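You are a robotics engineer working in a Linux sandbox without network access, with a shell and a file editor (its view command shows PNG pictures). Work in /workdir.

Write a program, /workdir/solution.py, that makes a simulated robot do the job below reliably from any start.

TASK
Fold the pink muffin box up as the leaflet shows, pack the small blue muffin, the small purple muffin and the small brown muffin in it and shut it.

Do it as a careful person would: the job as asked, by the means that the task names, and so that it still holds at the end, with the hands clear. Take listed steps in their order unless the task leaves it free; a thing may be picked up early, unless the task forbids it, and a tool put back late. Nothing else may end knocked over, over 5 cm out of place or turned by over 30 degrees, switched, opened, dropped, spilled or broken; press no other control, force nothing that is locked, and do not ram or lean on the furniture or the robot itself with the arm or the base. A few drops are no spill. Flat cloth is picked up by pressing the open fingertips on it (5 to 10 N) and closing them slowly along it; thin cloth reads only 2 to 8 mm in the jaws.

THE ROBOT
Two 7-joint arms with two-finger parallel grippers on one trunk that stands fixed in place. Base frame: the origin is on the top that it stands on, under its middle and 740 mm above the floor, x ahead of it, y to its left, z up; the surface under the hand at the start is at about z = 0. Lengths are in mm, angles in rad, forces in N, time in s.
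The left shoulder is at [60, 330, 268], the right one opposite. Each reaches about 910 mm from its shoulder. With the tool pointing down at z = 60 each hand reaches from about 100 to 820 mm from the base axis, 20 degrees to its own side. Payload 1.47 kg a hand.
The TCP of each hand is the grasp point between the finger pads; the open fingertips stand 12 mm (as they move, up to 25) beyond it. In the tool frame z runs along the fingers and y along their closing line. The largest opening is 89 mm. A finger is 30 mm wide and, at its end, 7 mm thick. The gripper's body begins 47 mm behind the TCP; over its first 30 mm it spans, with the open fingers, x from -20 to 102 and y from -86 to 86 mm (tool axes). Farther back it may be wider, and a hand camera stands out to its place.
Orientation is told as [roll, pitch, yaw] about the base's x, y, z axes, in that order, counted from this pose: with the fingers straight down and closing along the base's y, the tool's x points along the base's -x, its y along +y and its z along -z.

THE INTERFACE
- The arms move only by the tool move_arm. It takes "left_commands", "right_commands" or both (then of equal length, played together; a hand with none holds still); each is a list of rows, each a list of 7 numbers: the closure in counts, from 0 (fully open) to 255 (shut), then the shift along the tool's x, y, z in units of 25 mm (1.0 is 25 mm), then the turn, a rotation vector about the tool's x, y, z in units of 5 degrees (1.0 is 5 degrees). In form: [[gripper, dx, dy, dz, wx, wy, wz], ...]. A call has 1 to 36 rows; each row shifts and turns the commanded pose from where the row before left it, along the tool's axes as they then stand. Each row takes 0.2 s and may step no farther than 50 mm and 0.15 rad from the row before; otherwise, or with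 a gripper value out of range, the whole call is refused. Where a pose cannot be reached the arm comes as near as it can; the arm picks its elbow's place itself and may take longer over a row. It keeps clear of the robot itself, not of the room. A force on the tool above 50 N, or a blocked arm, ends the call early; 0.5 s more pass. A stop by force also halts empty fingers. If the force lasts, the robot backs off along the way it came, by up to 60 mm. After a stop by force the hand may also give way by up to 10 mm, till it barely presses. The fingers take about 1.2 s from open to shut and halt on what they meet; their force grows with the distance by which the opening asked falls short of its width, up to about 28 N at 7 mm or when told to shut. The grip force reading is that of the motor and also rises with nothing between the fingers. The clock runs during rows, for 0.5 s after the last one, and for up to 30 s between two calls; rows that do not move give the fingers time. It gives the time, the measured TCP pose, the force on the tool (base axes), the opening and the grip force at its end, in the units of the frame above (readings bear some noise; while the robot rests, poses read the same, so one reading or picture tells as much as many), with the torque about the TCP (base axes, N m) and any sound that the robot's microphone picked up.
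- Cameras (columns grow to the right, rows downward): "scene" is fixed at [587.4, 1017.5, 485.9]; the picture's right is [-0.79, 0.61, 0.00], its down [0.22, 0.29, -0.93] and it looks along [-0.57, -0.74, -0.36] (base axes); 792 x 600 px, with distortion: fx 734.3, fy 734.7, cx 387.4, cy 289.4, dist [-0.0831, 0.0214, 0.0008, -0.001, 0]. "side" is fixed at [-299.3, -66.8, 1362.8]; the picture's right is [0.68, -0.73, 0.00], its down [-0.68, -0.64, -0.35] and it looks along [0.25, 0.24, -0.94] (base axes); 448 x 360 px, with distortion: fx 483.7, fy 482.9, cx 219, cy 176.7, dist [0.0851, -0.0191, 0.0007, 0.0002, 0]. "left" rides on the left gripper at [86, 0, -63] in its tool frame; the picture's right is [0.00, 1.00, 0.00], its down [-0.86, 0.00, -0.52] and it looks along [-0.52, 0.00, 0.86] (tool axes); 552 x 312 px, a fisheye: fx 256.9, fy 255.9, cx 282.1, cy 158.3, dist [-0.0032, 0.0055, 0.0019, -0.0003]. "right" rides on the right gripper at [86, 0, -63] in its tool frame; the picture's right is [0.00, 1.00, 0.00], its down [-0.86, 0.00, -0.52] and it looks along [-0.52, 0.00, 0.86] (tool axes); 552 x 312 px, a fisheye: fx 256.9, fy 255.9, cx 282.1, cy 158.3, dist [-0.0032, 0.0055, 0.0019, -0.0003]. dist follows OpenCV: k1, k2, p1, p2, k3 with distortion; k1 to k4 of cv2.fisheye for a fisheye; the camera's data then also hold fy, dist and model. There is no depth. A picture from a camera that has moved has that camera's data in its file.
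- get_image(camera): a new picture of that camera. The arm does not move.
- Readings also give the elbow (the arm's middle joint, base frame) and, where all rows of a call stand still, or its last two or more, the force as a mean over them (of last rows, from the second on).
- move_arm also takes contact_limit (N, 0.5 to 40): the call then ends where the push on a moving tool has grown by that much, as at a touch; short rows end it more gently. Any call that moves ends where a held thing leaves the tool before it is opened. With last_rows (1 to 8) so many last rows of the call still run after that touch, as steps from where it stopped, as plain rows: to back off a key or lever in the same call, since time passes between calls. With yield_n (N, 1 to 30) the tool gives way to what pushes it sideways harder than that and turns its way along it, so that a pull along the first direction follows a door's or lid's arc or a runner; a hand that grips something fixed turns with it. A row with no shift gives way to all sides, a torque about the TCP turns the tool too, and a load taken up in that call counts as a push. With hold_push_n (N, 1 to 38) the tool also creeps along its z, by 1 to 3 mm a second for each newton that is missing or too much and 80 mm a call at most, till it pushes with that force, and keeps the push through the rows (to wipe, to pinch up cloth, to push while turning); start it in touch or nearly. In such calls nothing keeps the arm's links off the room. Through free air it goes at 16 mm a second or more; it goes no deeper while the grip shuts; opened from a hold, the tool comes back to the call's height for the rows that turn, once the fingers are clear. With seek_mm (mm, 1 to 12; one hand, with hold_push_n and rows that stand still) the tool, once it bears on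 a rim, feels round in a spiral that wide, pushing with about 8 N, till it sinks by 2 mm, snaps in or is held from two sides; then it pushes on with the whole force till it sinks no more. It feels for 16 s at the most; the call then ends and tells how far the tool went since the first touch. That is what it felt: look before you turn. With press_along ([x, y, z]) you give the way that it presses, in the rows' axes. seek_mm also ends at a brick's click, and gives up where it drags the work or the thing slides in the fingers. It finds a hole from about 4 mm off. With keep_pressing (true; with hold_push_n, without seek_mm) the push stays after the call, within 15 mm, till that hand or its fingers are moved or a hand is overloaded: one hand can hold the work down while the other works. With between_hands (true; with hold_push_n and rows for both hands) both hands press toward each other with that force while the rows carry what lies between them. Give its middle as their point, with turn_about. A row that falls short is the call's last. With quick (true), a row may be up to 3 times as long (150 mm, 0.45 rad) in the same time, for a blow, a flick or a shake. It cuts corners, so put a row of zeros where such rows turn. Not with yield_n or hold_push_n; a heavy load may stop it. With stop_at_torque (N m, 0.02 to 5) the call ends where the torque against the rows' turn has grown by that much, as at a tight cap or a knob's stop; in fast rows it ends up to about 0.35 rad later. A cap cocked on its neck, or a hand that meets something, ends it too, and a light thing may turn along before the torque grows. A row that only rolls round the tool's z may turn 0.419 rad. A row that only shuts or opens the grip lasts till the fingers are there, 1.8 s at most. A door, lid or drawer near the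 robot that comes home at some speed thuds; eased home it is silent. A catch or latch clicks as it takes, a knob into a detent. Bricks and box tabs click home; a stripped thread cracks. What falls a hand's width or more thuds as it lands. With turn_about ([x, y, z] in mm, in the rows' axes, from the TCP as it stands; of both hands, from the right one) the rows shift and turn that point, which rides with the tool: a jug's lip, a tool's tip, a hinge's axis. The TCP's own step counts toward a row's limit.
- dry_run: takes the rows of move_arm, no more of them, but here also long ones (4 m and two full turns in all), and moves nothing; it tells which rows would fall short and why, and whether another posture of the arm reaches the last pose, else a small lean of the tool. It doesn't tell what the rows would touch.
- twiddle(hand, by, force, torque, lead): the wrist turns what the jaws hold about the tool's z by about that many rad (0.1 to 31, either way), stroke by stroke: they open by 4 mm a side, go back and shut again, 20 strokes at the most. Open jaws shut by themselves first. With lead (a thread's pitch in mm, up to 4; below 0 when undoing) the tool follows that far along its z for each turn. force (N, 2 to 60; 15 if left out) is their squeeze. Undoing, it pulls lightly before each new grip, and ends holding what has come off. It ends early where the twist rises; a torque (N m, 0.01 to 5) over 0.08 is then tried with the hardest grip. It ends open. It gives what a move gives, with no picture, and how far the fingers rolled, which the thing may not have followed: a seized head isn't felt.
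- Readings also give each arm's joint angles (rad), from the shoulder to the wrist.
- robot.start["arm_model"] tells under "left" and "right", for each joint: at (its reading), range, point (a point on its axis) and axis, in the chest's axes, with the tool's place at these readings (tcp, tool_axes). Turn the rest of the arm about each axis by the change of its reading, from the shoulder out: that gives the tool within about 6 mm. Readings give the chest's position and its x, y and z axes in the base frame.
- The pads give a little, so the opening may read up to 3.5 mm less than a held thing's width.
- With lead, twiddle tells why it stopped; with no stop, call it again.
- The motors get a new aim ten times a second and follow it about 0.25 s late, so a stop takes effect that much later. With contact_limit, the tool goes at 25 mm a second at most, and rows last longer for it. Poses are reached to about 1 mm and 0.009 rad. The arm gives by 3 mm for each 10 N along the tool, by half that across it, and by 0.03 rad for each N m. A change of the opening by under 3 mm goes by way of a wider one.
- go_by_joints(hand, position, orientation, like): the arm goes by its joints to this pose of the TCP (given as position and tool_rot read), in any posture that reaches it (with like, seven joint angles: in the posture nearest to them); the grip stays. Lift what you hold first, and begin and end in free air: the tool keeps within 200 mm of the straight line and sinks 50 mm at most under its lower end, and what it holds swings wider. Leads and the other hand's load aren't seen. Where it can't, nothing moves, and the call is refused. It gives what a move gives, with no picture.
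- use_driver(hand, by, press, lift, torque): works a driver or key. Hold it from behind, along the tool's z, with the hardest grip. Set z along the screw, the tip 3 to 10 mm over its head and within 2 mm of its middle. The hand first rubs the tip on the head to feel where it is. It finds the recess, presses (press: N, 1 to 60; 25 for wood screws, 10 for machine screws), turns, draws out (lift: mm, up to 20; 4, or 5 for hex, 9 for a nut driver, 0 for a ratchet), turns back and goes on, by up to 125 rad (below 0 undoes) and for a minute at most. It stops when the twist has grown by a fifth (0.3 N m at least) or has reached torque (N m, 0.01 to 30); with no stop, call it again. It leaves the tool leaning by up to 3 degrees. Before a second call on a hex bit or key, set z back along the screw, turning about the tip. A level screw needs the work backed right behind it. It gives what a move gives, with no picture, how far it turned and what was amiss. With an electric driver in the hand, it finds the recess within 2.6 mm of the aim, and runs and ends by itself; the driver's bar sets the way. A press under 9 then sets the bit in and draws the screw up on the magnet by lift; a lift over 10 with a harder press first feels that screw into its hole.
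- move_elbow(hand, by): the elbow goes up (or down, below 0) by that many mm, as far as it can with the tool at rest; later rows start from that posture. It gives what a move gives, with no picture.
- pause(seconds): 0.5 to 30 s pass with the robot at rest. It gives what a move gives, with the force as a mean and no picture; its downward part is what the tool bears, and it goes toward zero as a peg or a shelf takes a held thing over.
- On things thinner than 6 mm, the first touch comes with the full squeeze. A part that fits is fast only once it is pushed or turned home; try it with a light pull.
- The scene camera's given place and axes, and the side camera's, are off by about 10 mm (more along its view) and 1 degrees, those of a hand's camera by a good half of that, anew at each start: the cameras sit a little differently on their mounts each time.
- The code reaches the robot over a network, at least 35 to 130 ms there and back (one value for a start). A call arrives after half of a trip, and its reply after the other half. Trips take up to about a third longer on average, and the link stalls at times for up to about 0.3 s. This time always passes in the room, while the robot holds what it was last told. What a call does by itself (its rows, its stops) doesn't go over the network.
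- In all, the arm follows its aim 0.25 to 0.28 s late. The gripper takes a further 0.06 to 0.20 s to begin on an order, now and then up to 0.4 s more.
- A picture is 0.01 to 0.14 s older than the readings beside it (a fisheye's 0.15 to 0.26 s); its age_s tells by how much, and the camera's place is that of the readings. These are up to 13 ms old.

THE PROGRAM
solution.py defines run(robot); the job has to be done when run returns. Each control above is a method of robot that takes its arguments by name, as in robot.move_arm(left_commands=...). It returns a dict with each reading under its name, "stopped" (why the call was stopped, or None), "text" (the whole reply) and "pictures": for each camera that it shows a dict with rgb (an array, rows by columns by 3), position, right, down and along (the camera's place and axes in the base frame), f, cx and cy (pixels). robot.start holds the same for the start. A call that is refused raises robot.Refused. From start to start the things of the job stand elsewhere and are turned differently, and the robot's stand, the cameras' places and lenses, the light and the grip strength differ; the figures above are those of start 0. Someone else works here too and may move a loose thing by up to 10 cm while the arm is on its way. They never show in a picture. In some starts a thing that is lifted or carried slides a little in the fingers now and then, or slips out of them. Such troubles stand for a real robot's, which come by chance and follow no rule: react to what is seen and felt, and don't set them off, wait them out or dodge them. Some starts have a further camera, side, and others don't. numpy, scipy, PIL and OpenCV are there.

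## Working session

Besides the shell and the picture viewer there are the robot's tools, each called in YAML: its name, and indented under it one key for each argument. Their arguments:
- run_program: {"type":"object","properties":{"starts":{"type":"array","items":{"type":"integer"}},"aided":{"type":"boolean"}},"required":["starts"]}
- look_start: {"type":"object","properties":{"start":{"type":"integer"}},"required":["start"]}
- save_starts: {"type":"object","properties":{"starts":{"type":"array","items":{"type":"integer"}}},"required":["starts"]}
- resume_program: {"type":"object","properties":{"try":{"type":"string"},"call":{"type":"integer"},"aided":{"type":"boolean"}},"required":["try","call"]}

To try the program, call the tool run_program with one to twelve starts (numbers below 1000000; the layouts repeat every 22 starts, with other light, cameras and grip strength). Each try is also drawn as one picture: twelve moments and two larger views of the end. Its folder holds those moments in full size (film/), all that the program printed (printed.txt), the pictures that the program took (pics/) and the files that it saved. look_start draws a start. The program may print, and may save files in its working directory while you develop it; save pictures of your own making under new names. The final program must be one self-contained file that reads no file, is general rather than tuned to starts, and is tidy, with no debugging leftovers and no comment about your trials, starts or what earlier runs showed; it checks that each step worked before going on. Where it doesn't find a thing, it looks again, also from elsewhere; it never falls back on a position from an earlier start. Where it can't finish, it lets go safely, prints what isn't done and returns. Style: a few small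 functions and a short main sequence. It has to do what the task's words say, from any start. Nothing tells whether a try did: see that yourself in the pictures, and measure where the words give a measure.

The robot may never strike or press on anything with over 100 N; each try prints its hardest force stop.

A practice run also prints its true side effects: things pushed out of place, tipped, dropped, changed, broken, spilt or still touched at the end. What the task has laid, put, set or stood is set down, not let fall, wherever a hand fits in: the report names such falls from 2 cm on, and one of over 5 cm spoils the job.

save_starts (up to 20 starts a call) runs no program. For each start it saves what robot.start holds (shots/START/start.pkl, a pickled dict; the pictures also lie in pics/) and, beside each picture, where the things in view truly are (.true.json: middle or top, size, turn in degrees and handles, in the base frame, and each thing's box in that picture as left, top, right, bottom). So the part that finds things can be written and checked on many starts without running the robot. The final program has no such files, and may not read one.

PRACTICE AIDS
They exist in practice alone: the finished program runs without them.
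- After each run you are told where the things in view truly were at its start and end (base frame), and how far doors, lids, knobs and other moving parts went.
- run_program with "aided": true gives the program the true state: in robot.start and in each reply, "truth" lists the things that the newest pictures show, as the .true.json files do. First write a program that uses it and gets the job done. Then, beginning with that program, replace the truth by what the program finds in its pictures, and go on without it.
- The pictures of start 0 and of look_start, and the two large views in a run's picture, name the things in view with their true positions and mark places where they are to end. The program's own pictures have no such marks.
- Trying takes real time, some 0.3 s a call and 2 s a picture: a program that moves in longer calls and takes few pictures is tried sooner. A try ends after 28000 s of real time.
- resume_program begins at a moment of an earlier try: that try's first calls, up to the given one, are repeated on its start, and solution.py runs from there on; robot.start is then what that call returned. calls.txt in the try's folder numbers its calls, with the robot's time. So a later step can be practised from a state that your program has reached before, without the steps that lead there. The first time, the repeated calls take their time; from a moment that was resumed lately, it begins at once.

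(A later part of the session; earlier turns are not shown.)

```bash
cd /workdir && python3 dev/iw.py 056; cat dev/iw.py; cat dev/hook.py; cat dev/mk; ls runs | tail -30
```

```text
056_start32 s(194,34)3/18/15 l(212,3)0/3/0 s(198,28)3/14/10 l(170,49)0/16/57 f(210,37)0/6/25 f(106,12)0/17/152 f(169,46)0/8/79
056_start33 s(193,35)2/19/15 l(211,4)0/4/0 s(197,27)2/16/12 l(168,46)9/22/44 f(210,38)0/7/18 f(106,11)0/19/151 f(169,46)0/9/78
056_start36 s(193,34)0/18/17 l(210,4)0/3/2 s(196,27)2/15/13 l(167,48)0/17/59 f(209,38)0/7/27 f(105,10)0/17/154 f(168,46)0/8/80
056_start39 s(192,35)0/19/17 l(211,3)0/4/3 s(197,26)2/15/13 l(166,45)3/19/54 f(210,38)0/7/24 f(105,10)0/18/154 f(168,45)0/8/81
056_start40 s(194,33)2/19/15 l(210,5)0/4/0 s(198,27)2/15/9 l(169,49)0/14/60 f(209,39)0/6/26 f(106,12)0/15/152 f(106,11)0/16/154 f(169,47)0/7/83
056_start41 s(192,35)2/20/16 l(213,3)0/4/2 s(197,27)2/16/13 l(167,46)3/20/52 f(210,38)0/7/23 f(104,11)0/18/153 f(168,45)0/8/79
056_start46 s(192,35)0/21/16 l(214,3)0/5/0 s(196,27)2/17/11 l(168,45)8/40/24 f(208,38)0/16/9 f(106,11)0/150/18 f(168,45)0/78/10
056_start47 s(194,35)2/20/15 l(211,3)0/4/0 s(197,26)3/16/10 l(168,45)5/18/53 f(210,37)0/7/24 f(105,13)0/17/151 f(104,11)0/17/154 f(168,46)0/8/82
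056_start50 s(193,35)2/19/15 l(214,3)0/4/0 s(197,26)2/16/12 l(168,48)0/18/56 f(209,38)0/7/25 f(106,12)0/17/152 f(104,10)0/18/154 f(169,45)0/8/84
056_start51 s(192,35)0/23/16 l(211,3)0/6/0 s(196,27)2/18/11 l(166,44)8/49/16 f(210,37)0/21/4 f(106,12)0/152/12 f(105,10)0/157/11 f(168,45)0/84/5
056_start52 s(191,36)0/23/16 l(211,2)0/6/0 s(196,26)2/19/12 l(164,46)6/45/25 f(210,38)0/19/10 f(105,12)0/148/19 f(168,46)0/76/10
056_start53 s(194,34)2/19/15 l(215,3)0/4/0 s(198,26)2/15/10 l(170,49)0/14/59 f(210,38)0/6/27 f(106,11)0/16/154 f(169,46)0/7/80
import sys,glob,re
for d in sorted(x for p in sys.argv[1:] for x in glob.glob('/workdir/runs/'+p+'*')):
    L=open(d+'/log.txt').read().split('\n'); 
    i=next((k for k,l in enumerate(L) if ' fold_front ' in l),None)
    if i is None: continue
    S={'IW':0,'WT':0,'FW':0}; out=[]; B=None
    for l in L[:i]:
        m=re.search(r'B\((\S+),(\S+) y',l)
        if m: B=float(m[2])
    for l in L[i:]:
        m=re.search(r'B\((\S+),(\S+) y',l)
        if m: B=float(m[2])
        ch=re.findall(r' (IW|WT|FW)(-?\d+)',l)
        for k,v in ch: S[k]=int(v)
        if not l.startswith('#'): continue
        w=l.split()[1]; m=re.search(r'L\[ *(\S+) +(\S+) +(\S+?) *\]',l)
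        if w in('swing','lift_panel','fold_panel') and ch and m: out.append('%s(%.0f,%.0f)%d/%d/%d'%(w[0],float(m[2])-B,float(m[3]),S['FW'],S['WT'],S['IW']))
        if w=='pull_front_wall_up': break
    print(d[14:],' '.join(out))

# ================= dev instrumentation =================
import pickle, sys, os
np.set_printoptions(precision=1, suppress=True, linewidth=200)
Rot = Rotation; tipz = tip_reach; HANDS = ('left', 'right')
LOG = open('log.txt', 'w'); REC = open('rec.pkl', 'wb'); PICS = open('pics.pkl', 'wb')
def log(*a): print(*a, file=LOG, flush=True)
SHORT = {'back wall':'BW','front wall':'FW','inner wall':'IW','wall top':'WT','left back ear':'LBE','left front ear':'LFE','left side':'LS','right back ear':'RBE','right front ear':'RFE','right side':'RS','lid':'LID','lid flap':'FL','left lid wing':'LW','right lid wing':'RW'}
def truth(r): return {t['name'].replace('pink muffin box', 'B').strip(): t for t in r.get('truth', [])}
def rpy2R(r): return Rot.from_euler('xyz', r).as_matrix() @ TOOL_DOWN
def R2rpy(R): return Rot.from_matrix(R @ TOOL_DOWN).as_euler('xyz')
class Spy:
    Refused = None
    def __init__(s, robot):
        s.r = robot; s.start = s.last = robot.start; s.n = 0; s.Refused = robot.Refused; s.seen = {}; s.T = truth(s.last); s.check = True; s.clicked = False
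        m = robot.start.get('arm_model') or pickle.load(open('/workdir/shots/0/start.pkl', 'rb'))['arm_model']
        s.arms = {h: Arm(h, m[h]) for h in HANDS}
    def state(s, r):
        T = truth(r); s.T.update(T); b = T.get('B'); S = {}
        if b: S['B'] = '(%.0f,%.0f y%.1f%s)' % (*b['centre'][:2], b['yaw'] % 360 - 180, ' t%.0f' % b['tilt'] if b['tilt'] > 1 else '')
        for n, t in sorted(T.items()):
            if 'now' in t: S[SHORT.get(n[2:], n)] = '%.0f' % (t['now'] if abs(t['now']) > 1.5 else 0); s.seen.setdefault(SHORT.get(n[2:], n), '0')
            elif 'small' in n: S[n.split()[1][:2]] = '(%.0f,%.0f,%.0f%s)' % (*t['centre'], ' t%.0f' % t['tilt'] if t['tilt'] > 4 else '')
            elif 'leaflet' in n: S['leaf'] = '(%.0f,%.0f y%.0f%s)' % (*t['centre'][:2], t['yaw'], ' t%.0f' % t['tilt'] if t['tilt'] > 1 else '')
        out = ' '.join(k + v for k, v in S.items() if s.seen.get(k) != v); s.seen.update(S); return out
    def tag(s):
        f = sys._getframe(2)
        while f and (f.f_code.co_name in ('play', 'move', 'feel', 'push', 'press', 'move_arm', 'get_image', 'done', 'move_both', 'picture', 'fly', 'look', 'attempt')): f = f.f_back
        return f.f_code.co_name
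    def done(s, r, what):
        s.n += 1; s.last = r if 'left_position' in r else s.last
        pickle.dump((s.n, {k: v for k, v in r.items() if k != 'pictures'}), REC); REC.flush()
        st = (r.get('stopped') or '').replace('the force on the tool changed by as much as was asked', 'TOUCH').replace('stopped in ', '').split('; the comm')[0].replace(' (right hand)', '').replace(' (left hand)', '').replace('the held thing left the tool', 'LEFT')
        s.clicked |= 'click' in r.get('text', '')
        extra = ' '.join(l for l in r.get('text', '').split('\n') if 'sound' in l or 'short by' in l or 'hear' in l or 'leant' in l or 'click' in l or 'thud' in l)
        log(' '.join(('#%d %s %s %s | %s %s' % (s.n, s.tag(), what, st, s.state(r), extra)).split()))
        return r
    def move_arm(s, **kw):
        P = {}
        for h in HANDS:
            if kw.get(h + '_commands'):
                p, R = np.array(s.last[h + '_position']), rpy2R(s.last[h + '_tool_rot']); P[h] = []
                for r in kw[h + '_commands']:
                    p = p + R @ (np.array(r[1:4]) * 25); R = R @ Rot.from_rotvec(np.radians(r[4:]) * 5).as_matrix(); P[h].append((p, R, WIDEST * (1 - r[0] / 255)))
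        if s.check:
            g = path_gap(s, P)
            if g[0] < 20: log('  GAP %.0f' % g[0], g[1], g[2], 'row', g[3])
        r = s.r.move_arm(**kw); what = ''
        for h in P:
            q = read_pose(r, h, 0); F = np.array(r.get(h + '_mean force', r[h + '_wrist_force']))
            what += '%s%s w%.0f%s ' % (h[0].upper(), fingertips(q).round(1), q[6], ' F%s' % F.round().astype(int) if np.linalg.norm(F) > 1.7 else '')
        return s.done(r, what)
    def go_by_joints(s, **kw):
        h = kw['hand']; q = np.degrees(s.last[h + '_joint angles']).round()
        try: r = s.r.go_by_joints(**kw)
        except s.Refused as e: log('REFUSED', e); raise
        return s.done(r, 'joints %s %s -> %s' % (h, q, np.degrees(r[h + '_joint angles']).round()))
    def get_image(s, camera):
        r = s.done(s.r.get_image(camera=camera), 'pic ' + camera); p = dict(r['pictures'].get(camera, {}))
        if p:
            p['rgb'] = cv2.imencode('.png', np.ascontiguousarray(p['rgb']))[1]
            pickle.dump(dict(n=s.n, camera=camera, tag=s.tag(), pic=p, T=dict(s.T), read={k: v for k, v in s.last.items() if k not in ('pictures', 'truth', 'arm_model')}), PICS); PICS.flush()
        return r
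    def pause(s, seconds): return s.done(s.r.pause(seconds=seconds), 'pause')
_TN = {c: 'B ' + c.replace('far', 'left').replace('near', 'right').replace('wing', 'lid wing').replace('flap', 'lid flap') for c in CREASES}
_run, _fit, _print, _fl, _fm, _cal = run, fit_box, print, find_leaflet, find_muffins, calibrate
def print(*a, **k):
    if 'file' not in k: log('PRINT', *a); SPY.T and SPY.get_image('scene')
    _print(*a, **k)
def fit_box(views, guesses):
    st, q = _fit(views, guesses); T = SPY.T
    if 'B' in T:
        b = T['B']; tr = np.array([*b['centre'][:2], b['yaw'] % 360 - 180] + [T.get(_TN[c], {}).get('now', 0) for c in CREASES]); e = st - tr
        bad = {c: '%.0f/%.0f' % (a, t) for c, a, t in zip(CREASES, st[3:], tr[3:]) if abs(a - t) > 5}
        log('  SEE%s' % ('!' if abs(e[:2]).max() > 4 or abs(e[2]) > 1.5 or bad or q < 0.85 else ''), st[:3], 'err', e[:3], 'q%.2f' % q, bad or '')
    else: log('  SEE%s' % ('!' * int(q < 0.85)), st[:3], st[3:].round().astype(int), 'q%.2f' % q)
    return st, q
def find_leaflet(view, guesses):
    f = _fl(view, guesses); log('  LEAF', f and np.r_[f.point(96, 0)[:2], f.yaw - 90]); return f
def find_muffins(view):
    f = _fm(view); log('  MUF', {c: (p - SPY.T.get('small %s muffin' % c, dict(centre=[0, 0]))['centre'][:2]) for c, p in f.items()}); return f
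def calibrate(views, state):
    n, q = _cal(views, state); log('  CAL', n, 'q%.2f' % q); return n, q
def run(robot):
    global SPY
    SPY = Spy(robot); _run(SPY); log('END', SPY.last.get('clock'))
def rodr(a, t):
    K = np.array([[0, -a[2], a[1]], [a[2], 0, -a[0]], [-a[1], a[0], 0]]); return np.eye(3) + np.sin(t) * K + (1 - np.cos(t)) * K @ K
class Arm:
    def __init__(s, h, m):
        CH = np.array([0, 0, 267.8]); s.h = h
        s.at = np.array(m['at']); s.rng = np.array(m['range']); s.pt = np.array(m['point']) + CH
        s.ax = np.array(m['axis']); s.ax /= np.linalg.norm(s.ax, axis=1)[:, None]
        s.tcp = np.array(m['tcp']) + CH; s.R = Rot.from_matrix(np.array(m['tool_axes']).T).as_matrix()
    def fk(s, q):
        R = np.eye(3); t = np.zeros(3); P = []; A = []
        for i in range(7):
            P.append(R @ s.pt[i] + t); A.append(R @ s.ax[i])
            Q = rodr(s.ax[i], q[i] - s.at[i]); t = R @ (s.pt[i] - Q @ s.pt[i]) + t; R = R @ Q
        return R @ s.tcp + t, R @ s.R, np.array(P), np.array(A)
    def ik(s, q, p, R, it=60, q0=None, k=0.0):
        q = np.array(q, float)
        for _ in range(it):
            pp, RR, P, A = s.fk(q)
            e = np.r_[(p - pp) / 300, Rot.from_matrix(R @ RR.T).as_rotvec()]
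            J = np.vstack([np.cross(A, pp - P).T / 300, A.T])
            Ji = J.T @ np.linalg.inv(J @ J.T + 1e-5 * np.eye(6))
            d = Ji @ e
            if q0 is not None: d = d + k * (np.eye(7) - Ji @ J) @ (q0 - q)
            n = np.abs(d).max(); q += d * min(1, 0.15 / max(n, 1e-9))
            if n < 1e-4: break
        return q
    def posture(s, p, R):
        d = p - 150 * R[:, 2] - s.pt[0]; az = np.arctan2(d[1], d[0]); yaw = np.arctan2(-R[1, 0], -R[0, 0])
        sg = s.ax[0][2] > 0
        q7 = (np.pi + (az - yaw) * (1 if sg else -1) + np.pi) % (2 * np.pi) - np.pi
        q0 = np.array([az if sg else -az, 0, 0, 2.3, 0, 0.8, q7])
        return s.ik(q0, p, R, q0=q0, k=0.3)
from scipy.spatial.distance import cdist
def _box(x0,x1,y0,y1,z0,z1,s=16):
    g=[np.linspace(a,b,max(2,int(np.ceil((b-a)/s))+1)) for a,b in ((x0,x1),(y0,y1),(z0,z1))]
    P=np.stack(np.meshgrid(*g,indexing='ij'),-1); m=np.zeros(P.shape[:3],bool)
    m[[0,-1]]=True; m[:,[0,-1]]=True; m[:,:,[0,-1]]=True
    return P[m]
_FIX=np.vstack([_box(-26,26,-51,51,-95,-47),_box(-35,35,-46,46,-150,-95),_box(-50,-30,-18,18,-115,-70),_box(73,110,-14,14,-104,-67),_box(35,75,-5,5,-125,-100),_box(-10,10,38,52,-175,-157)])
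def cloud(p,R,w,P=None):
    "spheres (x,y,z,r) of a hand and, with the joints' points P, of its arm"
    F=[]; w=max(w,0)
    for s in (1,-1):
        F+=[_box(-15,15,w/2,w/2+7,tipz(w)-12,tipz(w))*[1,s,1],_box(-15,15,w/2,w/2+15,tipz(w)-50,tipz(w)-12)*[1,s,1],_box(-10,10,40,52+34*(w/89)**0.6,-95,-55)*[1,s,1]]
    H=np.vstack([_FIX]+F); S=[np.c_[H@R.T+p,np.zeros(len(H))]]
    S.append(np.array([[*(p+R[:,2]*z),40] for z in (-165,-190,-215,-245)]))
    if P is not None:
        side=normal(np.cross(UP,P[3]-P[1]) if abs(P[3]-P[1])[:2].max()>40 else np.cross(UP,P[5]-P[1]))*75
        for a,c,r in ((P[1]-side,P[1]+side,48),(P[5],p-R[:,2]*247,50),(P[3],P[5],58),(P[1],P[2],62),(P[1]*[1,1,0],P[1],55)):
            S.append(np.array([[*(a+(c-a)*t),r] for t in np.linspace(0,1,8)]))
    return np.vstack(S)
def gap(A,B):
    D=cdist(A[:,:3],B[:,:3])-A[:,3:]-B[:,3]
    i,j=np.unravel_index(D.argmin(),D.shape); return D[i,j],A[i],B[j]
def path_gap(b,poses):
    q={h:np.array(b.last[h+'_joint angles']) for h in HANDS}; best=(1e9,); n=max(map(len,poses.values())); C={}
    for i in sorted({*range(0,n,2),n-1}):
        for h in HANDS:
            if h in poses:
                p,R,w=poses[h][i]; q[h]=b.arms[h].ik(q[h],p,R,it=12)
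            elif h in C: continue
            else: p,R,w=np.array(b.last[h+'_position']),rpy2R(b.last[h+'_tool_rot']),b.last[h+'_grip_width']
            C[h]=cloud(p,R,w,b.arms[h].fk(q[h])[2])
        g=gap(C['left'],C['right'])
        if g[0]<best[0]: best=(*g,i)
    return best
#!/bin/bash
# dev/mk -> instrumented build; dev/mk final -> the plain program
cd /workdir; if [ "$1" = final ]; then cat sol/*.py > solution.py; else cat sol/*.py dev/hook.py > solution.py; fi; python3 -m py_compile solution.py; python3 -m pyflakes solution.py 2>/dev/null | head
052_start6
052_start9
053_start0
053_start5
054_start0
054_start5
055_start23
055_start24
055_start25
055_start26
055_start28
055_start29
055_start30
055_start31
055_start34
055_start35
055_start37
055_start38
056_start32
056_start33
056_start36
056_start39
056_start40
056_start41
056_start46
056_start47
056_start50
056_start51
056_start52
056_start53
```

```bash
cd /workdir && cat sol/b_vision.py; tail -60 runs/056_start47/log.txt
```

```text
# ------------------------------------------------------------------ vision

SIDES = {"far": 1, "near": -1}


def across(*half):
    """The outline of a panel that lies on the blank's middle line, from its half."""
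    return [(-half[0][0], half[0][1]), *half, *[(-u, v) for u, v in half[:0:-1]]]


def beside(name):
    """The panels on the side that is far from the robot or near to it."""
    ear = [(78, 78), (126, 78), (126, 118), (117, 137), (78, 137)]
    outlines = {"side": ("floor", [(76.5, -78), (76.5, 78), (127.5, 78), (127.5, -78)]),
                "front ear": (name + " side", ear),
                "back ear": (name + " side", [(u, -v) for u, v in ear]),
                "wing": ("lid", [(72, -139), (72, -280), (115.5, -264), (115.5, -192), (110, -172), (94, -150)])}
    return {f"{name} {part}": (parent, [(SIDES[name] * u, v) for u, v in outline])
            for part, (parent, outline) in outlines.items()}


# Each panel with the one that it hangs on and its outline on the flat blank; the first edge is its crease.
PANELS = {
    "floor": (None, across((76.5, -81.5), (76.5, 81.5))),
    "front wall": ("floor", across((76.5, 81.5), (76.5, 132.5))),
    "wall top": ("front wall", across((74, 132.5), (74, 139.5))),
    "inner wall": ("wall top", across((73, 139.5), (70, 189))),
    "back wall": ("floor", across((76.5, -81.5), (76.5, -132.5))),
    "lid": ("back wall", across((72, -132.5), (72, -285.5))),
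    "flap": ("lid", across((68, -285.5), (56, -329))),
    **beside("far"), **beside("near")}
CREASES = list(PANELS)[1:]
FLAT = np.zeros(len(CREASES))


class Box(Frame):
    """The box's frame with the angle of each crease."""

    def __init__(self, state):
        super().__init__(*state[:3])
        self.state, self.angles = state, dict(zip(CREASES, state[3:]))


def edge_points(corners, spacing=6):
    """Points all round an outline."""
    corners = np.array(corners, float)
    return np.vstack([np.linspace(a, b, int(np.linalg.norm(b - a) / spacing) + 1, endpoint=False)
                      for a, b in zip(corners, np.roll(corners, -1, 0))])


FACES = {name: edge_points([(u, v, 1.5) for u, v in outline]) for name, (_, outline) in PANELS.items()}
HINGES = {name: normal((face[1] - face[0]) * (np.cross(face.mean(0) - face[0], UP) @ (face[1] - face[0])))
          for name, face in FACES.items()}


def box_faces(state, eye):
    """The outline of the face that each panel turns to the eye; state is x, y, yaw and the angle of each crease."""
    placed = {"floor": (turned(0, 0, state[2]), np.r_[state[:2], 0])}
    for name, angle in zip(CREASES, state[3:]):
        fold, hinge = turned(*angle * HINGES[name]), FACES[name][0]
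        axes, origin = placed[PANELS[name][0]]
        placed[name] = axes @ fold, origin + axes @ (hinge - fold @ hinge)
    return [FACES[name] @ axes.T + origin + 1.5 * axes[:, 2] * np.tanh((eye - origin) @ axes[:, 2] / 20)
            for name, (axes, origin) in placed.items()]


def leaflet_face(place, margin=0):
    """The lower part of the leaflet's sloping board; place is the middle of its foot and its yaw."""
    foot, top = -margin, 100
    return [edge_points([Frame(*place).point(0.5 * s, side * (210 + margin), 0.866 * s)
                         for s, side in ((foot, -1), (foot, 1), (top, 1), (top, -1))], 20)]


def morph(mask, operation, size):
    kernel = cv2.getStructuringElement(cv2.MORPH_ELLIPSE, (size, size))
    return cv2.morphologyEx(mask.astype(np.uint8), operation, kernel) > 0


def depth_in(mask):
    return cv2.distanceTransform(mask.astype(np.uint8), cv2.DIST_L2, cv2.DIST_MASK_PRECISE)


def sample(image, pixels):
    return map_coordinates(image.astype(np.float32), pixels.T[::-1], order=1)


class View:
    """A hand camera's picture, sorted by colour. mount corrects the camera's place by a shift and a turn."""

    def __init__(self, picture, mount):
        self.picture, self.mount, self.eye = picture, mount, np.array(picture["position"])
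        self.axes = np.array([picture[axis] for axis in ("right", "down", "along")])
        light = cv2.GaussianBlur(picture["rgb"].astype(np.float32), (0, 0), 0.8)
        red, green, blue = np.log(light + 4).transpose(2, 0, 1)
        magenta, warmth, brightness = red + blue - 2 * green, red - blue, light.max(2)
        pink = (0.09 < magenta) & (magenta < 0.7) & (abs(warmth - 0.3) < 0.35) & (brightness > 15)
        warmth -= np.median(warmth[pink]) if pink.sum() > 500 else 0.3
        self.pink = morph(morph(pink, cv2.MORPH_OPEN, 3), cv2.MORPH_CLOSE, 5)
        self.wood = morph((brightness > 30) & (magenta < 0.09) & (warmth > 0.02), cv2.MORPH_OPEN, 3) & ~self.pink
        self.white = (brightness > 45) & (warmth > -0.4) & ~self.pink & ~self.wood
        table = (abs(red - green - 0.17) < 0.17) & (abs(blue - green + 0.42) < 0.18) & (brightness > 45)
        redder, bluer = (hue - np.median(hue[table]) for hue in (red - green, blue - green))
        self.muffins = {"blue": (redder < -0.22) & (bluer - redder > 0.8) & (brightness > 35),
                        "purple": (redder > -0.05) & (bluer > 0.66),
                        "brown": (redder > 0.16) & (bluer < 0.16)}

    def project(self, points):
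        lens = self.picture
        x, y, z = ((points - self.eye) @ (turned(*self.mount[3:]) @ self.axes).T + self.mount[:3]).T
        radius = np.hypot(x, y) + 1e-9
        angle = np.arctan2(radius, z)
        scale = angle * np.polyval([*lens["dist"][::-1], 1], np.minimum(angle, 1.4) ** 2) / radius
        return np.c_[lens["cx"] + lens["f"] * scale * x, lens["cy"] + lens["fy"] * scale * y]

    def draw(self, faces):
        mask = np.zeros(self.pink.shape, np.uint8)
        pixels = np.round(16 * self.project(np.vstack(faces))).astype(np.int32)
        for outline in np.split(pixels, np.cumsum([len(face) for face in faces])[:-1]):
            cv2.fillPoly(mask, [outline], 1, shift=4)
        return mask > 0

    def patches(self, mask, z):
        """The patches of a mask as they would lie on the table at this height: middle, area and width of each."""
        x, y = np.meshgrid(np.arange(-100, 620, 2), np.arange(-600, 800, 2))
        laid = sample(mask, self.project(np.c_[x.ravel(), y.ravel(), np.full(x.size, z)])).reshape(x.shape) > 0.5
        laid = morph(morph(laid, cv2.MORPH_CLOSE, 3), cv2.MORPH_OPEN, 5).astype(np.uint8)
        for outline in cv2.findContours(laid, cv2.RETR_EXTERNAL, cv2.CHAIN_APPROX_NONE)[0]:
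            moments = cv2.moments(outline)
            middle = 2 * np.array([moments["m10"], moments["m01"]]) / max(moments["m00"], 1) + [x[0, 0], y[0, 0]]
            yield middle, 4 * moments["m00"], 4 * cv2.minEnclosingCircle(outline)[1]


def climb(score, state, steps, rounds):
    """Search along each number of the state in turn, with ever finer steps."""
    best = score(state)
    for halving in range(rounds):
        moves, better = np.diag(steps)[np.nonzero(steps)] / 2 ** halving, True
        while better:
            better = False
            for move in (*moves, *-moves):
                while (trial := score(state + move)) > best:
                    state, best, better = state + move, trial, True
    return state


def outline_misfit(view, state):
    """A function of the state: how far the box's outline lies from the pink one, where that meets the table."""
    faces = box_faces(state, view.eye)
    pixels = view.project(np.vstack(faces))
    hidden = morph(~view.pink & ~view.wood, cv2.MORPH_OPEN, 5)
    hidden[[0, -1]] = hidden[:, [0, -1]] = True
    inside = depth_in(morph(view.draw(faces), cv2.MORPH_CLOSE, 7))
    used = (sample(inside, pixels) < 1.5) & (sample(depth_in(~hidden), pixels) > 5)
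    distance = cv2.GaussianBlur(depth_in(~view.pink) - depth_in(view.pink), (0, 0), 1)
    return lambda tried: sample(distance, view.project(np.vstack(box_faces(tried, view.eye))[used]))


def refine(views, numbers, spread, state_of):
    """Nudge the numbers until the outline fits. Returns them and the share of the outline that does."""
    def misses_at(tried):
        return np.concatenate([misfit(state_of(tried)) for misfit in misfits])

    expected = numbers
    for scale in (6, 4, 3, 2, 1.5, 1.5, 1, 1):
        misfits = [outline_misfit(view, state_of(numbers)) for view in views]
        misses = misses_at(numbers)
        slopes = np.array([(misses_at(numbers + nudge) - misses) / 0.1 for nudge in 0.1 * np.eye(len(numbers))])
        weighted = slopes * 0.3 / (1 + (misses / scale) ** 2)
        pull = weighted @ misses + (numbers - expected) / spread ** 2
        numbers = numbers - np.linalg.solve(weighted @ slopes.T + np.diag(1 / spread ** 2), pull)
    return numbers, np.sum(abs(misses_at(numbers)) < 2.5) / max(len(misses), 100)


def calibrate(views, place):
    """Correct the camera's mount, which the views share, from pictures of the flat blank."""
    def state_of(numbers):
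        views[0].mount[:] = numbers[3:]
        return np.r_[numbers[:3], FLAT]

    return refine(views, np.r_[place, np.zeros(6)], np.array([50, 50, 20, 4, 4, 6, 0.6, 0.6, 0.6]), state_of)


def fit_box(views, guesses):
    """The state that best explains the pictures, searched from each guess, and how well it does."""
    def search(guess):
        def score(state):
            covered = sum(worth[view.draw(box_faces(state, view.eye))].sum() for view, worth in zip(views, worths))
            bends = abs(state - guess)[3:]
            return covered - 5 * bends.sum() - 50 * np.count_nonzero(bends) - (state[2] - guess[2]) ** 2

        state = climb(score, guess, np.r_[32, 32, 8, FLAT], 4)
        state = climb(score, state, np.r_[8, 8, 2, FLAT + 40], 3)
        return score(state), state

    worths = [view.pink.astype(np.int8) - view.wood for view in views]
    state = max(map(search, guesses), key=lambda found: found[0])[1]
    return refine(views, state, np.r_[20, 20, 10, FLAT + 2], lambda numbers: numbers)


def find_blank(view):
    """The flat blank, which is the largest pink patch, or None."""
    middle, area, _ = max(view.patches(view.pink, 0), key=lambda patch: patch[1], default=(0, 0, 0))
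    if area < 30000:
        return None
    state, share = fit_box([view], [np.r_[middle + (0, 55), 0, FLAT]])
    return Box(np.r_[state[:3], FLAT]) if share > 0.4 else None


def find_leaflet(view, guesses):
    """The place of the white board, which has the table or the blank round it, or None."""
    def score(place):
        board = view.draw(leaflet_face(place))
        border = view.draw(leaflet_face(place, 35)) & ~board
        if min(board.sum(), border.sum()) < 3000:
            return -1
        return ground[border].mean() - ground[board].mean()

    _, labels, stats, _ = cv2.connectedComponentsWithStats(view.pink.astype(np.uint8))
    ground = view.wood | view.pink & (stats[:, cv2.CC_STAT_AREA] > 4000)[labels]
    place = max((climb(score, np.array(guess, float), [32, 32, 8], 5) for guess in guesses), key=score)
    if score(place) > 0.7 and view.white[view.draw(leaflet_face(place))].mean() > 0.4:
        return Frame(*place)
    return None


def find_muffins(view):
    """The place of each muffin in sight: a round patch of its colour and size."""
    found = {}
    for colour, mask in view.muffins.items():
        flaws = [(abs(np.log(max(area, 1) / 2100)) + 2 * abs(np.log(width / 55)), *middle)
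                 for middle, area, width in view.patches(mask, 29)]
        if flaws and min(flaws)[0] < 1.1:
            found[colour] = np.array(min(flaws)[1:])
    return found
#448 shut_lid L[382.8 102.1 58.8] w56 F[ 1 2 -2] | B(388,21 y1.0) LID63 FL98 bl(412,44,20) br(387,-10,20)
#449 lower R[385.6 -30.4 55.8] w85 F[ 0 -2 3] | LID72 FL107 bl(413,44,20)
#450 shut_lid L[383.7 104.9 58.8] w56 F[0 2 0] | LID73 FL100
#451 lower R[385.3 -30.2 51.2] w85 F[ 0 -1 2] | BW88 LID83 FL93
#452 shut_lid L[382.5 145.3 105.6] w56 | pu(352,44,20)
#453 lower R[385.3 -31.1 49.9] w85 F[1 0 2] | B(388,22 y1.0) BW89 LID84 FL94 bl(413,45,20) br(387,-9,20) pu(352,45,20)
#454 shut_lid R[385.7 -31.6 45.3] w85 F[1 1 2] | LID92
#455 shut_lid R[385.7 -31.6 44.8] w85 F[0 0 2] | BW88 LID93
#456 shut_lid R[386. -36. 48.7] w84 | RS90
#457 rise R[385.6 -36.4 149.9] w84 | FL87
#458 park_right R[ 429.9 -435.4 100.4] w0 |
#459 go_by_joints joints right [ -2. -7. -14. 143. -2. 44. -15.] -> [-10. -7. -6. 143. -1. 44. -16.] |
#460 fold L[469.4 19.5 214.4] w0 |
#461 fold pic left |
  SEE [386.5  21.9   0.9] err [-1.5 -0.1 -0.1] q1.00 
#462 push_box L[485.1 23.2 110. ] w70 |
#463 push_box L[484.8 22.5 26.6] w70 |
#464 push_box L[248.8 -61.4 26.5] w70 F[ 0 -1 -2] | B(154,-45 y-3.0) bl(181,-24,20) br(152,-75,20) pu(121,-18,20)
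#465 push_box L[255.8 -58.9 116.8] w70 |
#466 park_right R[ 430.1 -435.9 105. ] w0 |
#467 put_leaflet_back L[237.8 -61.3 214.8] w0 |
#468 go_by_joints joints left [ 27. -10. 37. 123. 7. 65. 60.] -> [ 64. -8. 1. 123. 0. 64. 65.] |
#469 put_leaflet_back pic left |
  SEE! [152.5 -44.5  -3.2] err [-1.5  0.5 -0.2] q0.96 {'near side': '70/90'}
#470 put_leaflet_back L[330.2 333.5 301.5] w0 |
#471 see_leaflet R[ 420.1 -114.5 210.8] w0 |
#472 see_leaflet pic right |
  LEAF [ 612.  -161.7  -91. ]
#473 pull_leaflet R[ 670.5 -164.4 288.8] w70 |
#474 pull_leaflet R[ 686.9 -160.8 277.2] w68 F[-4 0 0] row 8: TOUCH |
#475 pull_leaflet R[ 433.4 -159.3 249.9] w71 |
#476 pull_leaflet R[ 443.7 -162.1 300.8] w70 |
#477 see_leaflet R[ 291.3 -114.6 301.3] w0 |
#478 see_leaflet pic right |
  LEAF [ 619. -162.  -90.]
#479 pull_leaflet R[ 680.1 -164.4 290.3] w70 |
#480 pull_leaflet R[ 687. -162.7 284.5] w70 row 5: TOUCH |
#481 pull_leaflet R[ 432.8 -162.1 248.3] w70 |
#482 pull_leaflet R[ 441.9 -162.6 299.3] w70 |
#483 see_leaflet R[ 290.8 -113.3 298.2] w0 |
#484 see_leaflet pic right |
  LEAF [ 617.  -160.8  -90.5]
#485 pull_leaflet R[ 677.4 -161. 290.8] w70 |
#486 pull_leaflet R[ 687.1 -160.2 283.1] w69 F[-4 1 3] row 6: TOUCH |
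#487 pull_leaflet R[ 432.8 -160.7 251.2] w70 |
#488 pull_leaflet R[ 440.8 -161.9 300.1] w70 |
#489 see_leaflet R[ 291.8 -114.5 301.8] w1 |
#490 see_leaflet pic right |
  LEAF [ 617.  -164.8  -90.5]
#491 pull_leaflet R[ 677. -167. 287.7] w70 |
#492 pull_leaflet R[ 687. -164.5 280.9] w70 F[-3 0 0] row 5: TOUCH |
#493 pull_leaflet R[ 432.2 -160.5 248.9] w70 |
#494 pull_leaflet R[ 443.7 -162.6 299.5] w70 |
PRINT Stopped: the leaflet does not come back to its place. Not done: put leaflet back
#495 print pic scene |
#496 let_go R[ 442.5 -162.3 302.1] w80 |
#497 rise R[ 442.2 -162.4 312.7] w80 |
#498 let_go L[330.4 333. 301.5] w0 |
#499 rise L[330.3 332.8 311.2] w0 |
END 939.8
```

```bash
cd /workdir && python3 dev/iw.py 055 054 053; for s in 51 50; do awk '/ fold_front /{f=1} f{print} /lock_tabs/{if(f&&n++>1)exit}' runs/056_start$s/log.txt | cut -c1-170 | head -62; echo; done
```

```text
054_start0 s(194,34)2/18/16 l(212,3)0/4/0 s(196,26)3/15/12 l(167,36)13/24/31 f(211,38)0/7/12 f(108,12)0/18/151 f(169,46)0/8/78
054_start5 s(193,34)2/20/15 l(211,4)0/4/0 s(197,28)2/17/10 l(167,36)8/15/49 f(210,37)0/6/25 f(106,12)0/16/152 f(105,10)0/18/154 f(170,45)0/7/83
055_start23 s(194,34)3/19/15 l(212,2)0/3/0 s(197,29)2/15/11 l(167,45)0/2/72 f(210,38)0/5/33 f(106,10)0/17/154 f(169,44)0/6/81
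055_start24 s(194,33)3/18/15 l(210,4)0/2/0 s(197,26)2/13/10 l(167,45)0/0/73 f(209,38)0/4/34 f(106,12)0/13/154 f(106,11)0/15/155 f(170,47)0/5/84
055_start25 s(192,35)0/23/16 l(215,3)0/6/2 s(196,27)0/20/13 l(168,35)9/33/25 f(210,39)0/13/9 f(106,12)0/148/19 f(169,46)0/76/10
055_start26 s(193,34)2/20/15 l(214,5)0/4/0 s(197,26)2/16/10 l(167,36)10/22/37 f(210,38)0/7/15 f(108,12)0/16/152 f(170,46)0/8/78
055_start28 s(194,33)0/20/15 l(213,3)0/4/0 s(197,28)3/16/10 l(168,35)6/14/50 f(209,39)0/6/26 f(106,12)0/16/153 f(105,11)0/16/154 f(169,46)0/7/83
055_start29 s(193,35)0/21/16 l(211,4)0/5/0 s(196,27)2/18/12 l(166,34)12/32/24 f(209,38)0/11/8 f(108,11)0/148/17 f(171,45)0/77/10
055_start30 s(193,34)0/22/16 l(213,3)0/5/0 s(197,27)2/18/12 l(169,36)13/33/19 f(211,38)0/12/6 f(108,10)0/26/147 f(170,44)0/13/77
055_start34 s(194,35)3/19/15 l(210,1)0/4/0 s(198,26)3/15/11 l(167,35)6/14/51 f(211,38)0/6/27 f(105,12)0/14/154 f(168,46)0/6/85
055_start35 s(193,34)2/19/15 l(215,4)0/4/0 s(198,27)4/14/9 l(168,35)10/18/40 f(210,38)0/6/17 f(106,11)0/17/153 f(169,46)0/8/80
055_start37 s(193,34)0/21/16 l(211,3)0/5/0 s(197,27)2/17/12 l(168,36)14/31/21 f(210,38)0/11/7 f(107,11)0/25/148 f(170,45)0/12/76
055_start38 s(192,35)0/24/15 l(213,2)0/6/0 s(195,27)2/20/12 l(167,36)13/37/16 f(209,37)0/14/4 f(107,12)0/31/140 f(169,46)0/15/73
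#190 fold_front L[327.8 76.4 111. ] w0 |
#191 fold_front R[ 347.2 -198.9 109.3] w0 |
#192 touch_down R[ 340.4 -193.6 12.4] w0 |
#193 touch_down R[ 339.7 -192.7 7.4] w0 row 6: TOUCH |
#194 hold_down R[ 339.2 -194.6 6.8] w0 F[ 2 6 12] | B(337,-135 y2.0)
#195 hold_down R[ 339.3 -194.7 6.3] w0 F[-3 -5 29] |
#196 lift_panel L[329. 78.1 3.7] w0 |
#197 lift_panel L[329.2 76.8 1.6] w0 |
#198 lift_panel L[328.9 76.5 0.8] w0 |
#199 seat L[328.9 68.4 0.4] w0 row 9: TOUCH |
#200 seat L[328.9 68.4 2.4] w0 F[1 5 1] |
#201 swing L[329.4 56.8 34.8] w0 F[-2 10 3] | IW16 WT23
#202 lift_panel L[329.5 75.8 3.2] w0 | IW0 WT6
#203 seat L[329.4 68.3 2. ] w0 row 9: TOUCH |
#204 seat L[329.1 68.2 3.1] w0 F[1 4 1] |
#205 swing L[329.4 61. 26.8] w0 F[0 6 2] | FW2 IW11 WT18
#206 lift_panel L[330.9 31.4 44.5] w0 F[0 3 0] | FW8 IW16 WT49
#207 fold_panel L[329.6 75. 37.2] w0 | FW0 IW4 WT21
#208 fold_panel L[329.9 70.7 25.3] w0 |
#209 fold_panel L[334.3 -29.1 12.3] w0 F[0 2 4] | IW12 LFE100 RFE99 WT152
#210 fold_panel L[334.1 -29.9 10.5] w0 F[1 4 6] | IW11 LFE104 RFE102 WT157
#211 fold_panel L[330.7 33.4 45.4] w0 | IW5 LFE91 RFE92 RS86 WT84
#212 fold_panel L[330.7 49.2 109.8] w0 |
#213 pull_front_wall_up L[331.5 4.8 27.9] w44 |
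#214 pull_front_wall_up L[332.8 0.8 29.7] w3 F[ 0 -5 0] | B(338,-134 y2.0) FW3 IW10 WT75
#215 pull_front_wall_up L[334.3 -38.5 79.4] w3 F[2 3 0] | B(337,-133 y2.0 t3) BW3 FW60 IW0 WT49
#216 pull_front_wall_up L[334.3 -40.4 80.1] w40 | B(337,-133 y3.0) BW0 FW27 IW5 WT74
#217 pull_front_wall_up L[332.1 -10.2 115.5] w70 |
#218 roll_inner_wall L[347.5 -12.2 39.1] w77 |
#219 roll_inner_wall L[350.4 -73.6 67.9] w73 F[-1 3 0] | B(337,-133 y2.0) FW86
#220 roll_inner_wall L[350.1 -66. 59. ] w48 F[0 2 0] | FW88 RS87
#221 roll_inner_wall L[350. -65.4 37.6] w32 F[-2 2 5] | B(338,-133 y2.0) FW90 IW18 LFE90 LS90 RS90 WT98
#222 roll_inner_wall L[350.2 -58.2 31.4] w17 F[-2 0 12] | IW60 RFE90
#223 roll_inner_wall L[350.3 -58.1 31.4] w17 F[-7 5 23] |
PRINT Again: the inner wall did not go down
#224 print pic scene |
#225 let_go R[ 340.2 -193. 6.6] w0 F[-1 -2 28] |
#226 rise R[ 334. -192.1 119.3] w0 | B(337,-134 y2.0) IW61
#227 let_go L[350.5 -58.7 32.4] w31 | FW89 IW44 WT97
#228 rise L[350.4 -56. 116.8] w31 | B(335,-132 y2.0) FW51 IW32 LBE90 LFE89 RFE89 RS89 WT80
#229 go_by_joints joints right [-13. -32. 28. 159. 41. 54. 74.] -> [ 7. -30. 9. 161. 30. 48. 83.] |
#230 park_right R[ 430.1 -436.1 106.3] w0 |
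#231 fold L[ 423.9 -134.6 210.9] w0 |
#232 fold pic left |
  SEE! [ 335.7 -133.1    1.8] err [ 0.7 -1.1 -0.2] q0.98 {'front wall': '58/51', 'wall top': '30/80', 'inner wall': '100/32'}
#233 fold_front L[329.2 79.7 108.3] w0 |
#234 fold_front R[ 347. -197.1 108.7] w0 |
#235 touch_down R[ 336.2 -191.1 12.1] w0 |
#236 touch_down R[ 337.4 -190.5 7.4] w0 row 6: TOUCH | RS88
#237 hold_down R[ 336.6 -191.8 7. ] w0 F[ 2 2 13] | B(335,-133 y2.0)
#238 hold_down R[ 336.7 -191.7 6.6] w0 F[-1 -6 28] |
#239 fold_front L[331.4 39.2 130.8] w0 | B(335,-132 y2.0)
#240 roll_inner_wall L[346.6 -13.8 35.8] w77 |
#241 roll_inner_wall L[349. -72. 68.3] w73 F[ 0 2 -1] | FW85 RFE91 WT77
#242 roll_inner_wall L[348.3 -64.3 58.5] w48 F[0 2 0] | FW87 LFE90
#243 roll_inner_wall L[348.5 -62.2 35.9] w30 F[0 1 1] | FW88 IW34 RFE90 RS89 WT91
#244 roll_inner_wall L[348.7 -56.4 29.8] w17 F[-1 -1 8] | FW89 IW63 RS90 WT97
#245 roll_inner_wall L[348.8 -56.3 29.8] w17 F[-5 6 20] |
PRINT Again: the inner wall did not go down
#246 print pic scene | WT96
#247 let_go R[ 336.7 -190.7 6.7] w0 F[-1 -5 27] |
#248 rise R[ 330.9 -190.7 120.2] w0 | RBE91

#169 fold_front L[328.7 200.4 112.6] w0 |
#170 fold_front R[343.1 -76. 111.6] w0 |
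#171 touch_down R[334.9 -67.8 11.8] w0 |
#172 touch_down R[334.1 -67.4 7.3] w0 row 5: TOUCH |
#173 hold_down R[333. -68.8 6.9] w0 F[ 3 4 12] | B(333,-12 y1.0)
#174 hold_down R[333.1 -68.9 6.4] w0 F[-3 -4 30] |
#175 lift_panel L[330. 202.7 5.2] w0 |
#176 lift_panel L[328.9 201.9 2. ] w0 |
#177 lift_panel L[328.8 200.9 0.8] w0 |
#178 seat L[329.7 191.3 0.6] w0 row 12: TOUCH |
#179 seat L[329.6 191.4 1.1] w0 F[-1 7 -1] |
#180 swing L[329.2 180.6 34.9] w0 F[-1 8 3] | FW2 IW15 WT19
#181 lift_panel L[330.7 201.5 2.9] w0 | FW0 IW0 WT4
#182 seat L[328.3 191.3 1.7] w0 row 11: TOUCH |
#183 seat L[328.7 190.9 2.8] w0 F[0 6 0] |
#184 swing L[329.1 184.8 26.5] w0 F[-1 6 2] | FW2 IW12 WT16
#185 lift_panel L[330. 156. 47.8] w0 F[-3 5 7] | B(334,-12 y1.0) FW0 IW56 WT18
#186 fold_panel L[330.3 196.6 37.9] w0 | IW25 WT7
#187 fold_panel L[328.7 194.8 25.3] w0 |
#188 fold_panel L[330.1 94.2 11.9] w0 F[0 2 2] | IW152 WT17
#189 fold_panel L[331. 92.2 10.4] w0 F[-2 3 2] | IW154 WT18
#190 fold_panel L[330.3 157.3 45.3] w0 | IW84 WT8
#191 fold_panel L[329.1 173.2 110.3] w0 |
#192 pull_front_wall_up L[331.2 126.1 28.1] w44 |
#193 pull_front_wall_up L[330.3 127.6 27.8] w3 | IW82 WT7
#194 pull_front_wall_up L[330.7 84.6 79.6] w3 F[ 1 2 -1] | B(333,-12 y1.0) FW64 IW40 WT6
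#195 pull_front_wall_up L[329.6 82.3 80.4] w40 | FW29 IW71 WT8
#196 pull_front_wall_up L[328.9 111. 113.8] w70 |
#197 roll_inner_wall L[346.9 111.5 39.2] w76 |
#198 roll_inner_wall L[347.8 49.2 68.6] w73 F[0 2 0] | B(334,-12 y1.0) FW84
#199 roll_inner_wall L[347.2 55.9 58.8] w48 F[1 2 0] | FW87
#200 roll_inner_wall L[346.5 56.9 35.8] w30 F[0 1 3] | B(334,-11 y1.0) FW90 IW118 WT11
#201 roll_inner_wall L[347. 62.9 28.5] w19 F[-2 -7 9] | IW126 LFE90 RS86 WT32
#202 roll_inner_wall L[347. 65.8 25.4] w12 F[-3 3 15] | IW124 LS88 RS87 WT48
#203 lock_tabs L[347. 65.3 25.8] w16 F[ 0 -2 2] | IW122 WT44
#204 lock_tabs L[347.6 63.7 16.9] w17 F[0 2 5] | IW123 RS88 WT45
#205 rise R[329. -67.9 86.2] w0 | B(333,-11 y1.0) WT46
#206 lock_tabs R[262.3 -82.9 126.1] w0 |
```

```bash
cd /workdir && sed -n 186,196p runs/056_start51/calls.txt | cut -c1-200; cat dev/ed.py; sed -n 1,40p dev/pre.py; ls dev
```

```text
186 368.0 s move_arm
187 370.1 s move_arm
188 372.2 s move_arm
189 372.3 s get_image
190 375.7 s move_arm
191 377.6 s move_arm
192 378.9 s move_arm
193 380.8 s move_arm
194 382.4 s move_arm
195 384.4 s move_arm
196 385.8 s move_arm
import re
def sub(path, a, b):
    s=open(path).read(); assert a in s, (path, a[:60]); open(path,'w').write(s.replace(a,b,1))
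def body(path, name, new):
    s=open(path).read(); m=re.search(r'^def %s\(.*?(?=^def |^# ---|^class |\Z)'%name, s, re.S|re.M); open(path,'w').write(s[:m.start()]+new.strip('\n')+'\n\n\n'+s[m.end():])
A='/workdir/sol/a_motion.py'; B='/workdir/sol/b_vision.py'; C='/workdir/sol/c_fold.py'; D='/workdir/sol/d_main.py'; P='/workdir/dev/pre.py'; H='/workdir/dev/hook.py'; F='/workdir/dev/f1.py'

def view_pose(hand, box, v=-60):
    x, y, _ = box.point(0, v)
    if hand.name == 'left': return BASE.pose(max(x + 85, 235), max(y, -170), 215, 180)
    return BASE.pose(max(x + 45, 235), y, 205, 0, (30, 0))
def see(hand, box, v=-60, tag=''):
    hand.fly(view_pose(hand, box, v)); hand.straighten()
    hand.robot.picture(hand.name, tag); return true_box(hand.robot)
def push_leaflet(left, right, robot):
    left.rise(290); right.rise(290)
    if left.aim[1] > 500: left.swing_to(BASE.pose(100, 720, 290, 270))
    y0 = right.aim[1]
    right.move(BASE.pose(300, y0, 290, 0)); robot.picture('right', 'leaflet')
    right.move(BASE.pose(280, y0, 290, 0, (25, 0))); robot.picture('right', 'first')
    t = robot.T['box leaflet']; x, y = t['centre'][:2]
    leaflet = Frame(x, y, t['yaw'] + 90)
    if y < 0: right.fly(BASE.pose(400, -540, 290, -45)); left.swing_to(BASE.pose(320, 100, 290, 0))
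    hand = right if y > 0 else left
    hand.move(BASE.pose(x - 140, y, 290, 0, opening=80), BASE.pose(x - 140, y, 20, 0, opening=80))
    hand.move(BASE.pose(470, y, 20, 0, opening=80), step=18)
    hand.feel(BASE.pose(502, y, 20, 0, opening=80), limit=5, step=5)
    hand.move(BASE.pose(400, y, 110, 0, opening=80))
    return leaflet
def slide_blank(left, right, robot, goal):
    box = true_box(robot)
    hand = right if box.origin[1] > -20 else left
    for k in range(8):
        box = see(hand, box, tag='drag')
        way = goal.origin - box.origin
        if np.linalg.norm(way) < 25: break
        along = box.axes.T @ normal(way)
        u, v, _ = -35 * along
        if hand is left: v = max(v, -115 - box.origin[1])
        u = max(u, (165 - box.point(0, v)[0]) / box.axes[0, 0])
        stroke = min(1.15 * np.linalg.norm(way), (112 - u) / 0.35, 230)
        yaw = (np.degrees(np.arctan2(along[1], along[0])) + 90) % 180 - 90
        yaw += 180 * (hand is left and yaw < 30) - 180 * (hand is right and yaw > 30)
        hand.touch_down(box, u, v, yaw, opening=70)
        start = hand.pose[:2]
        end = start + normal(way)[:2] * stroke
ang.py
chk
clear.py
e1.py
e10.py
e11.py
e12.py
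e13.py
e14.py
e15.py
e16.py
e17.py
e18.py
e19.py
e2.py
e20.py
e21.py
e22.py
e3.py
e4.py
e5.py
e6.py
e7.py
e8.py
e9.py
ed.py
elb.py
f1.py
f2.py
fake.py
gap.py
hook.py
iw.py
lg
lib0.py
lib1.py
lid.py
mk
pre.py
qq.py
rep.py
roll.py
rr
sol052
tail.py
```

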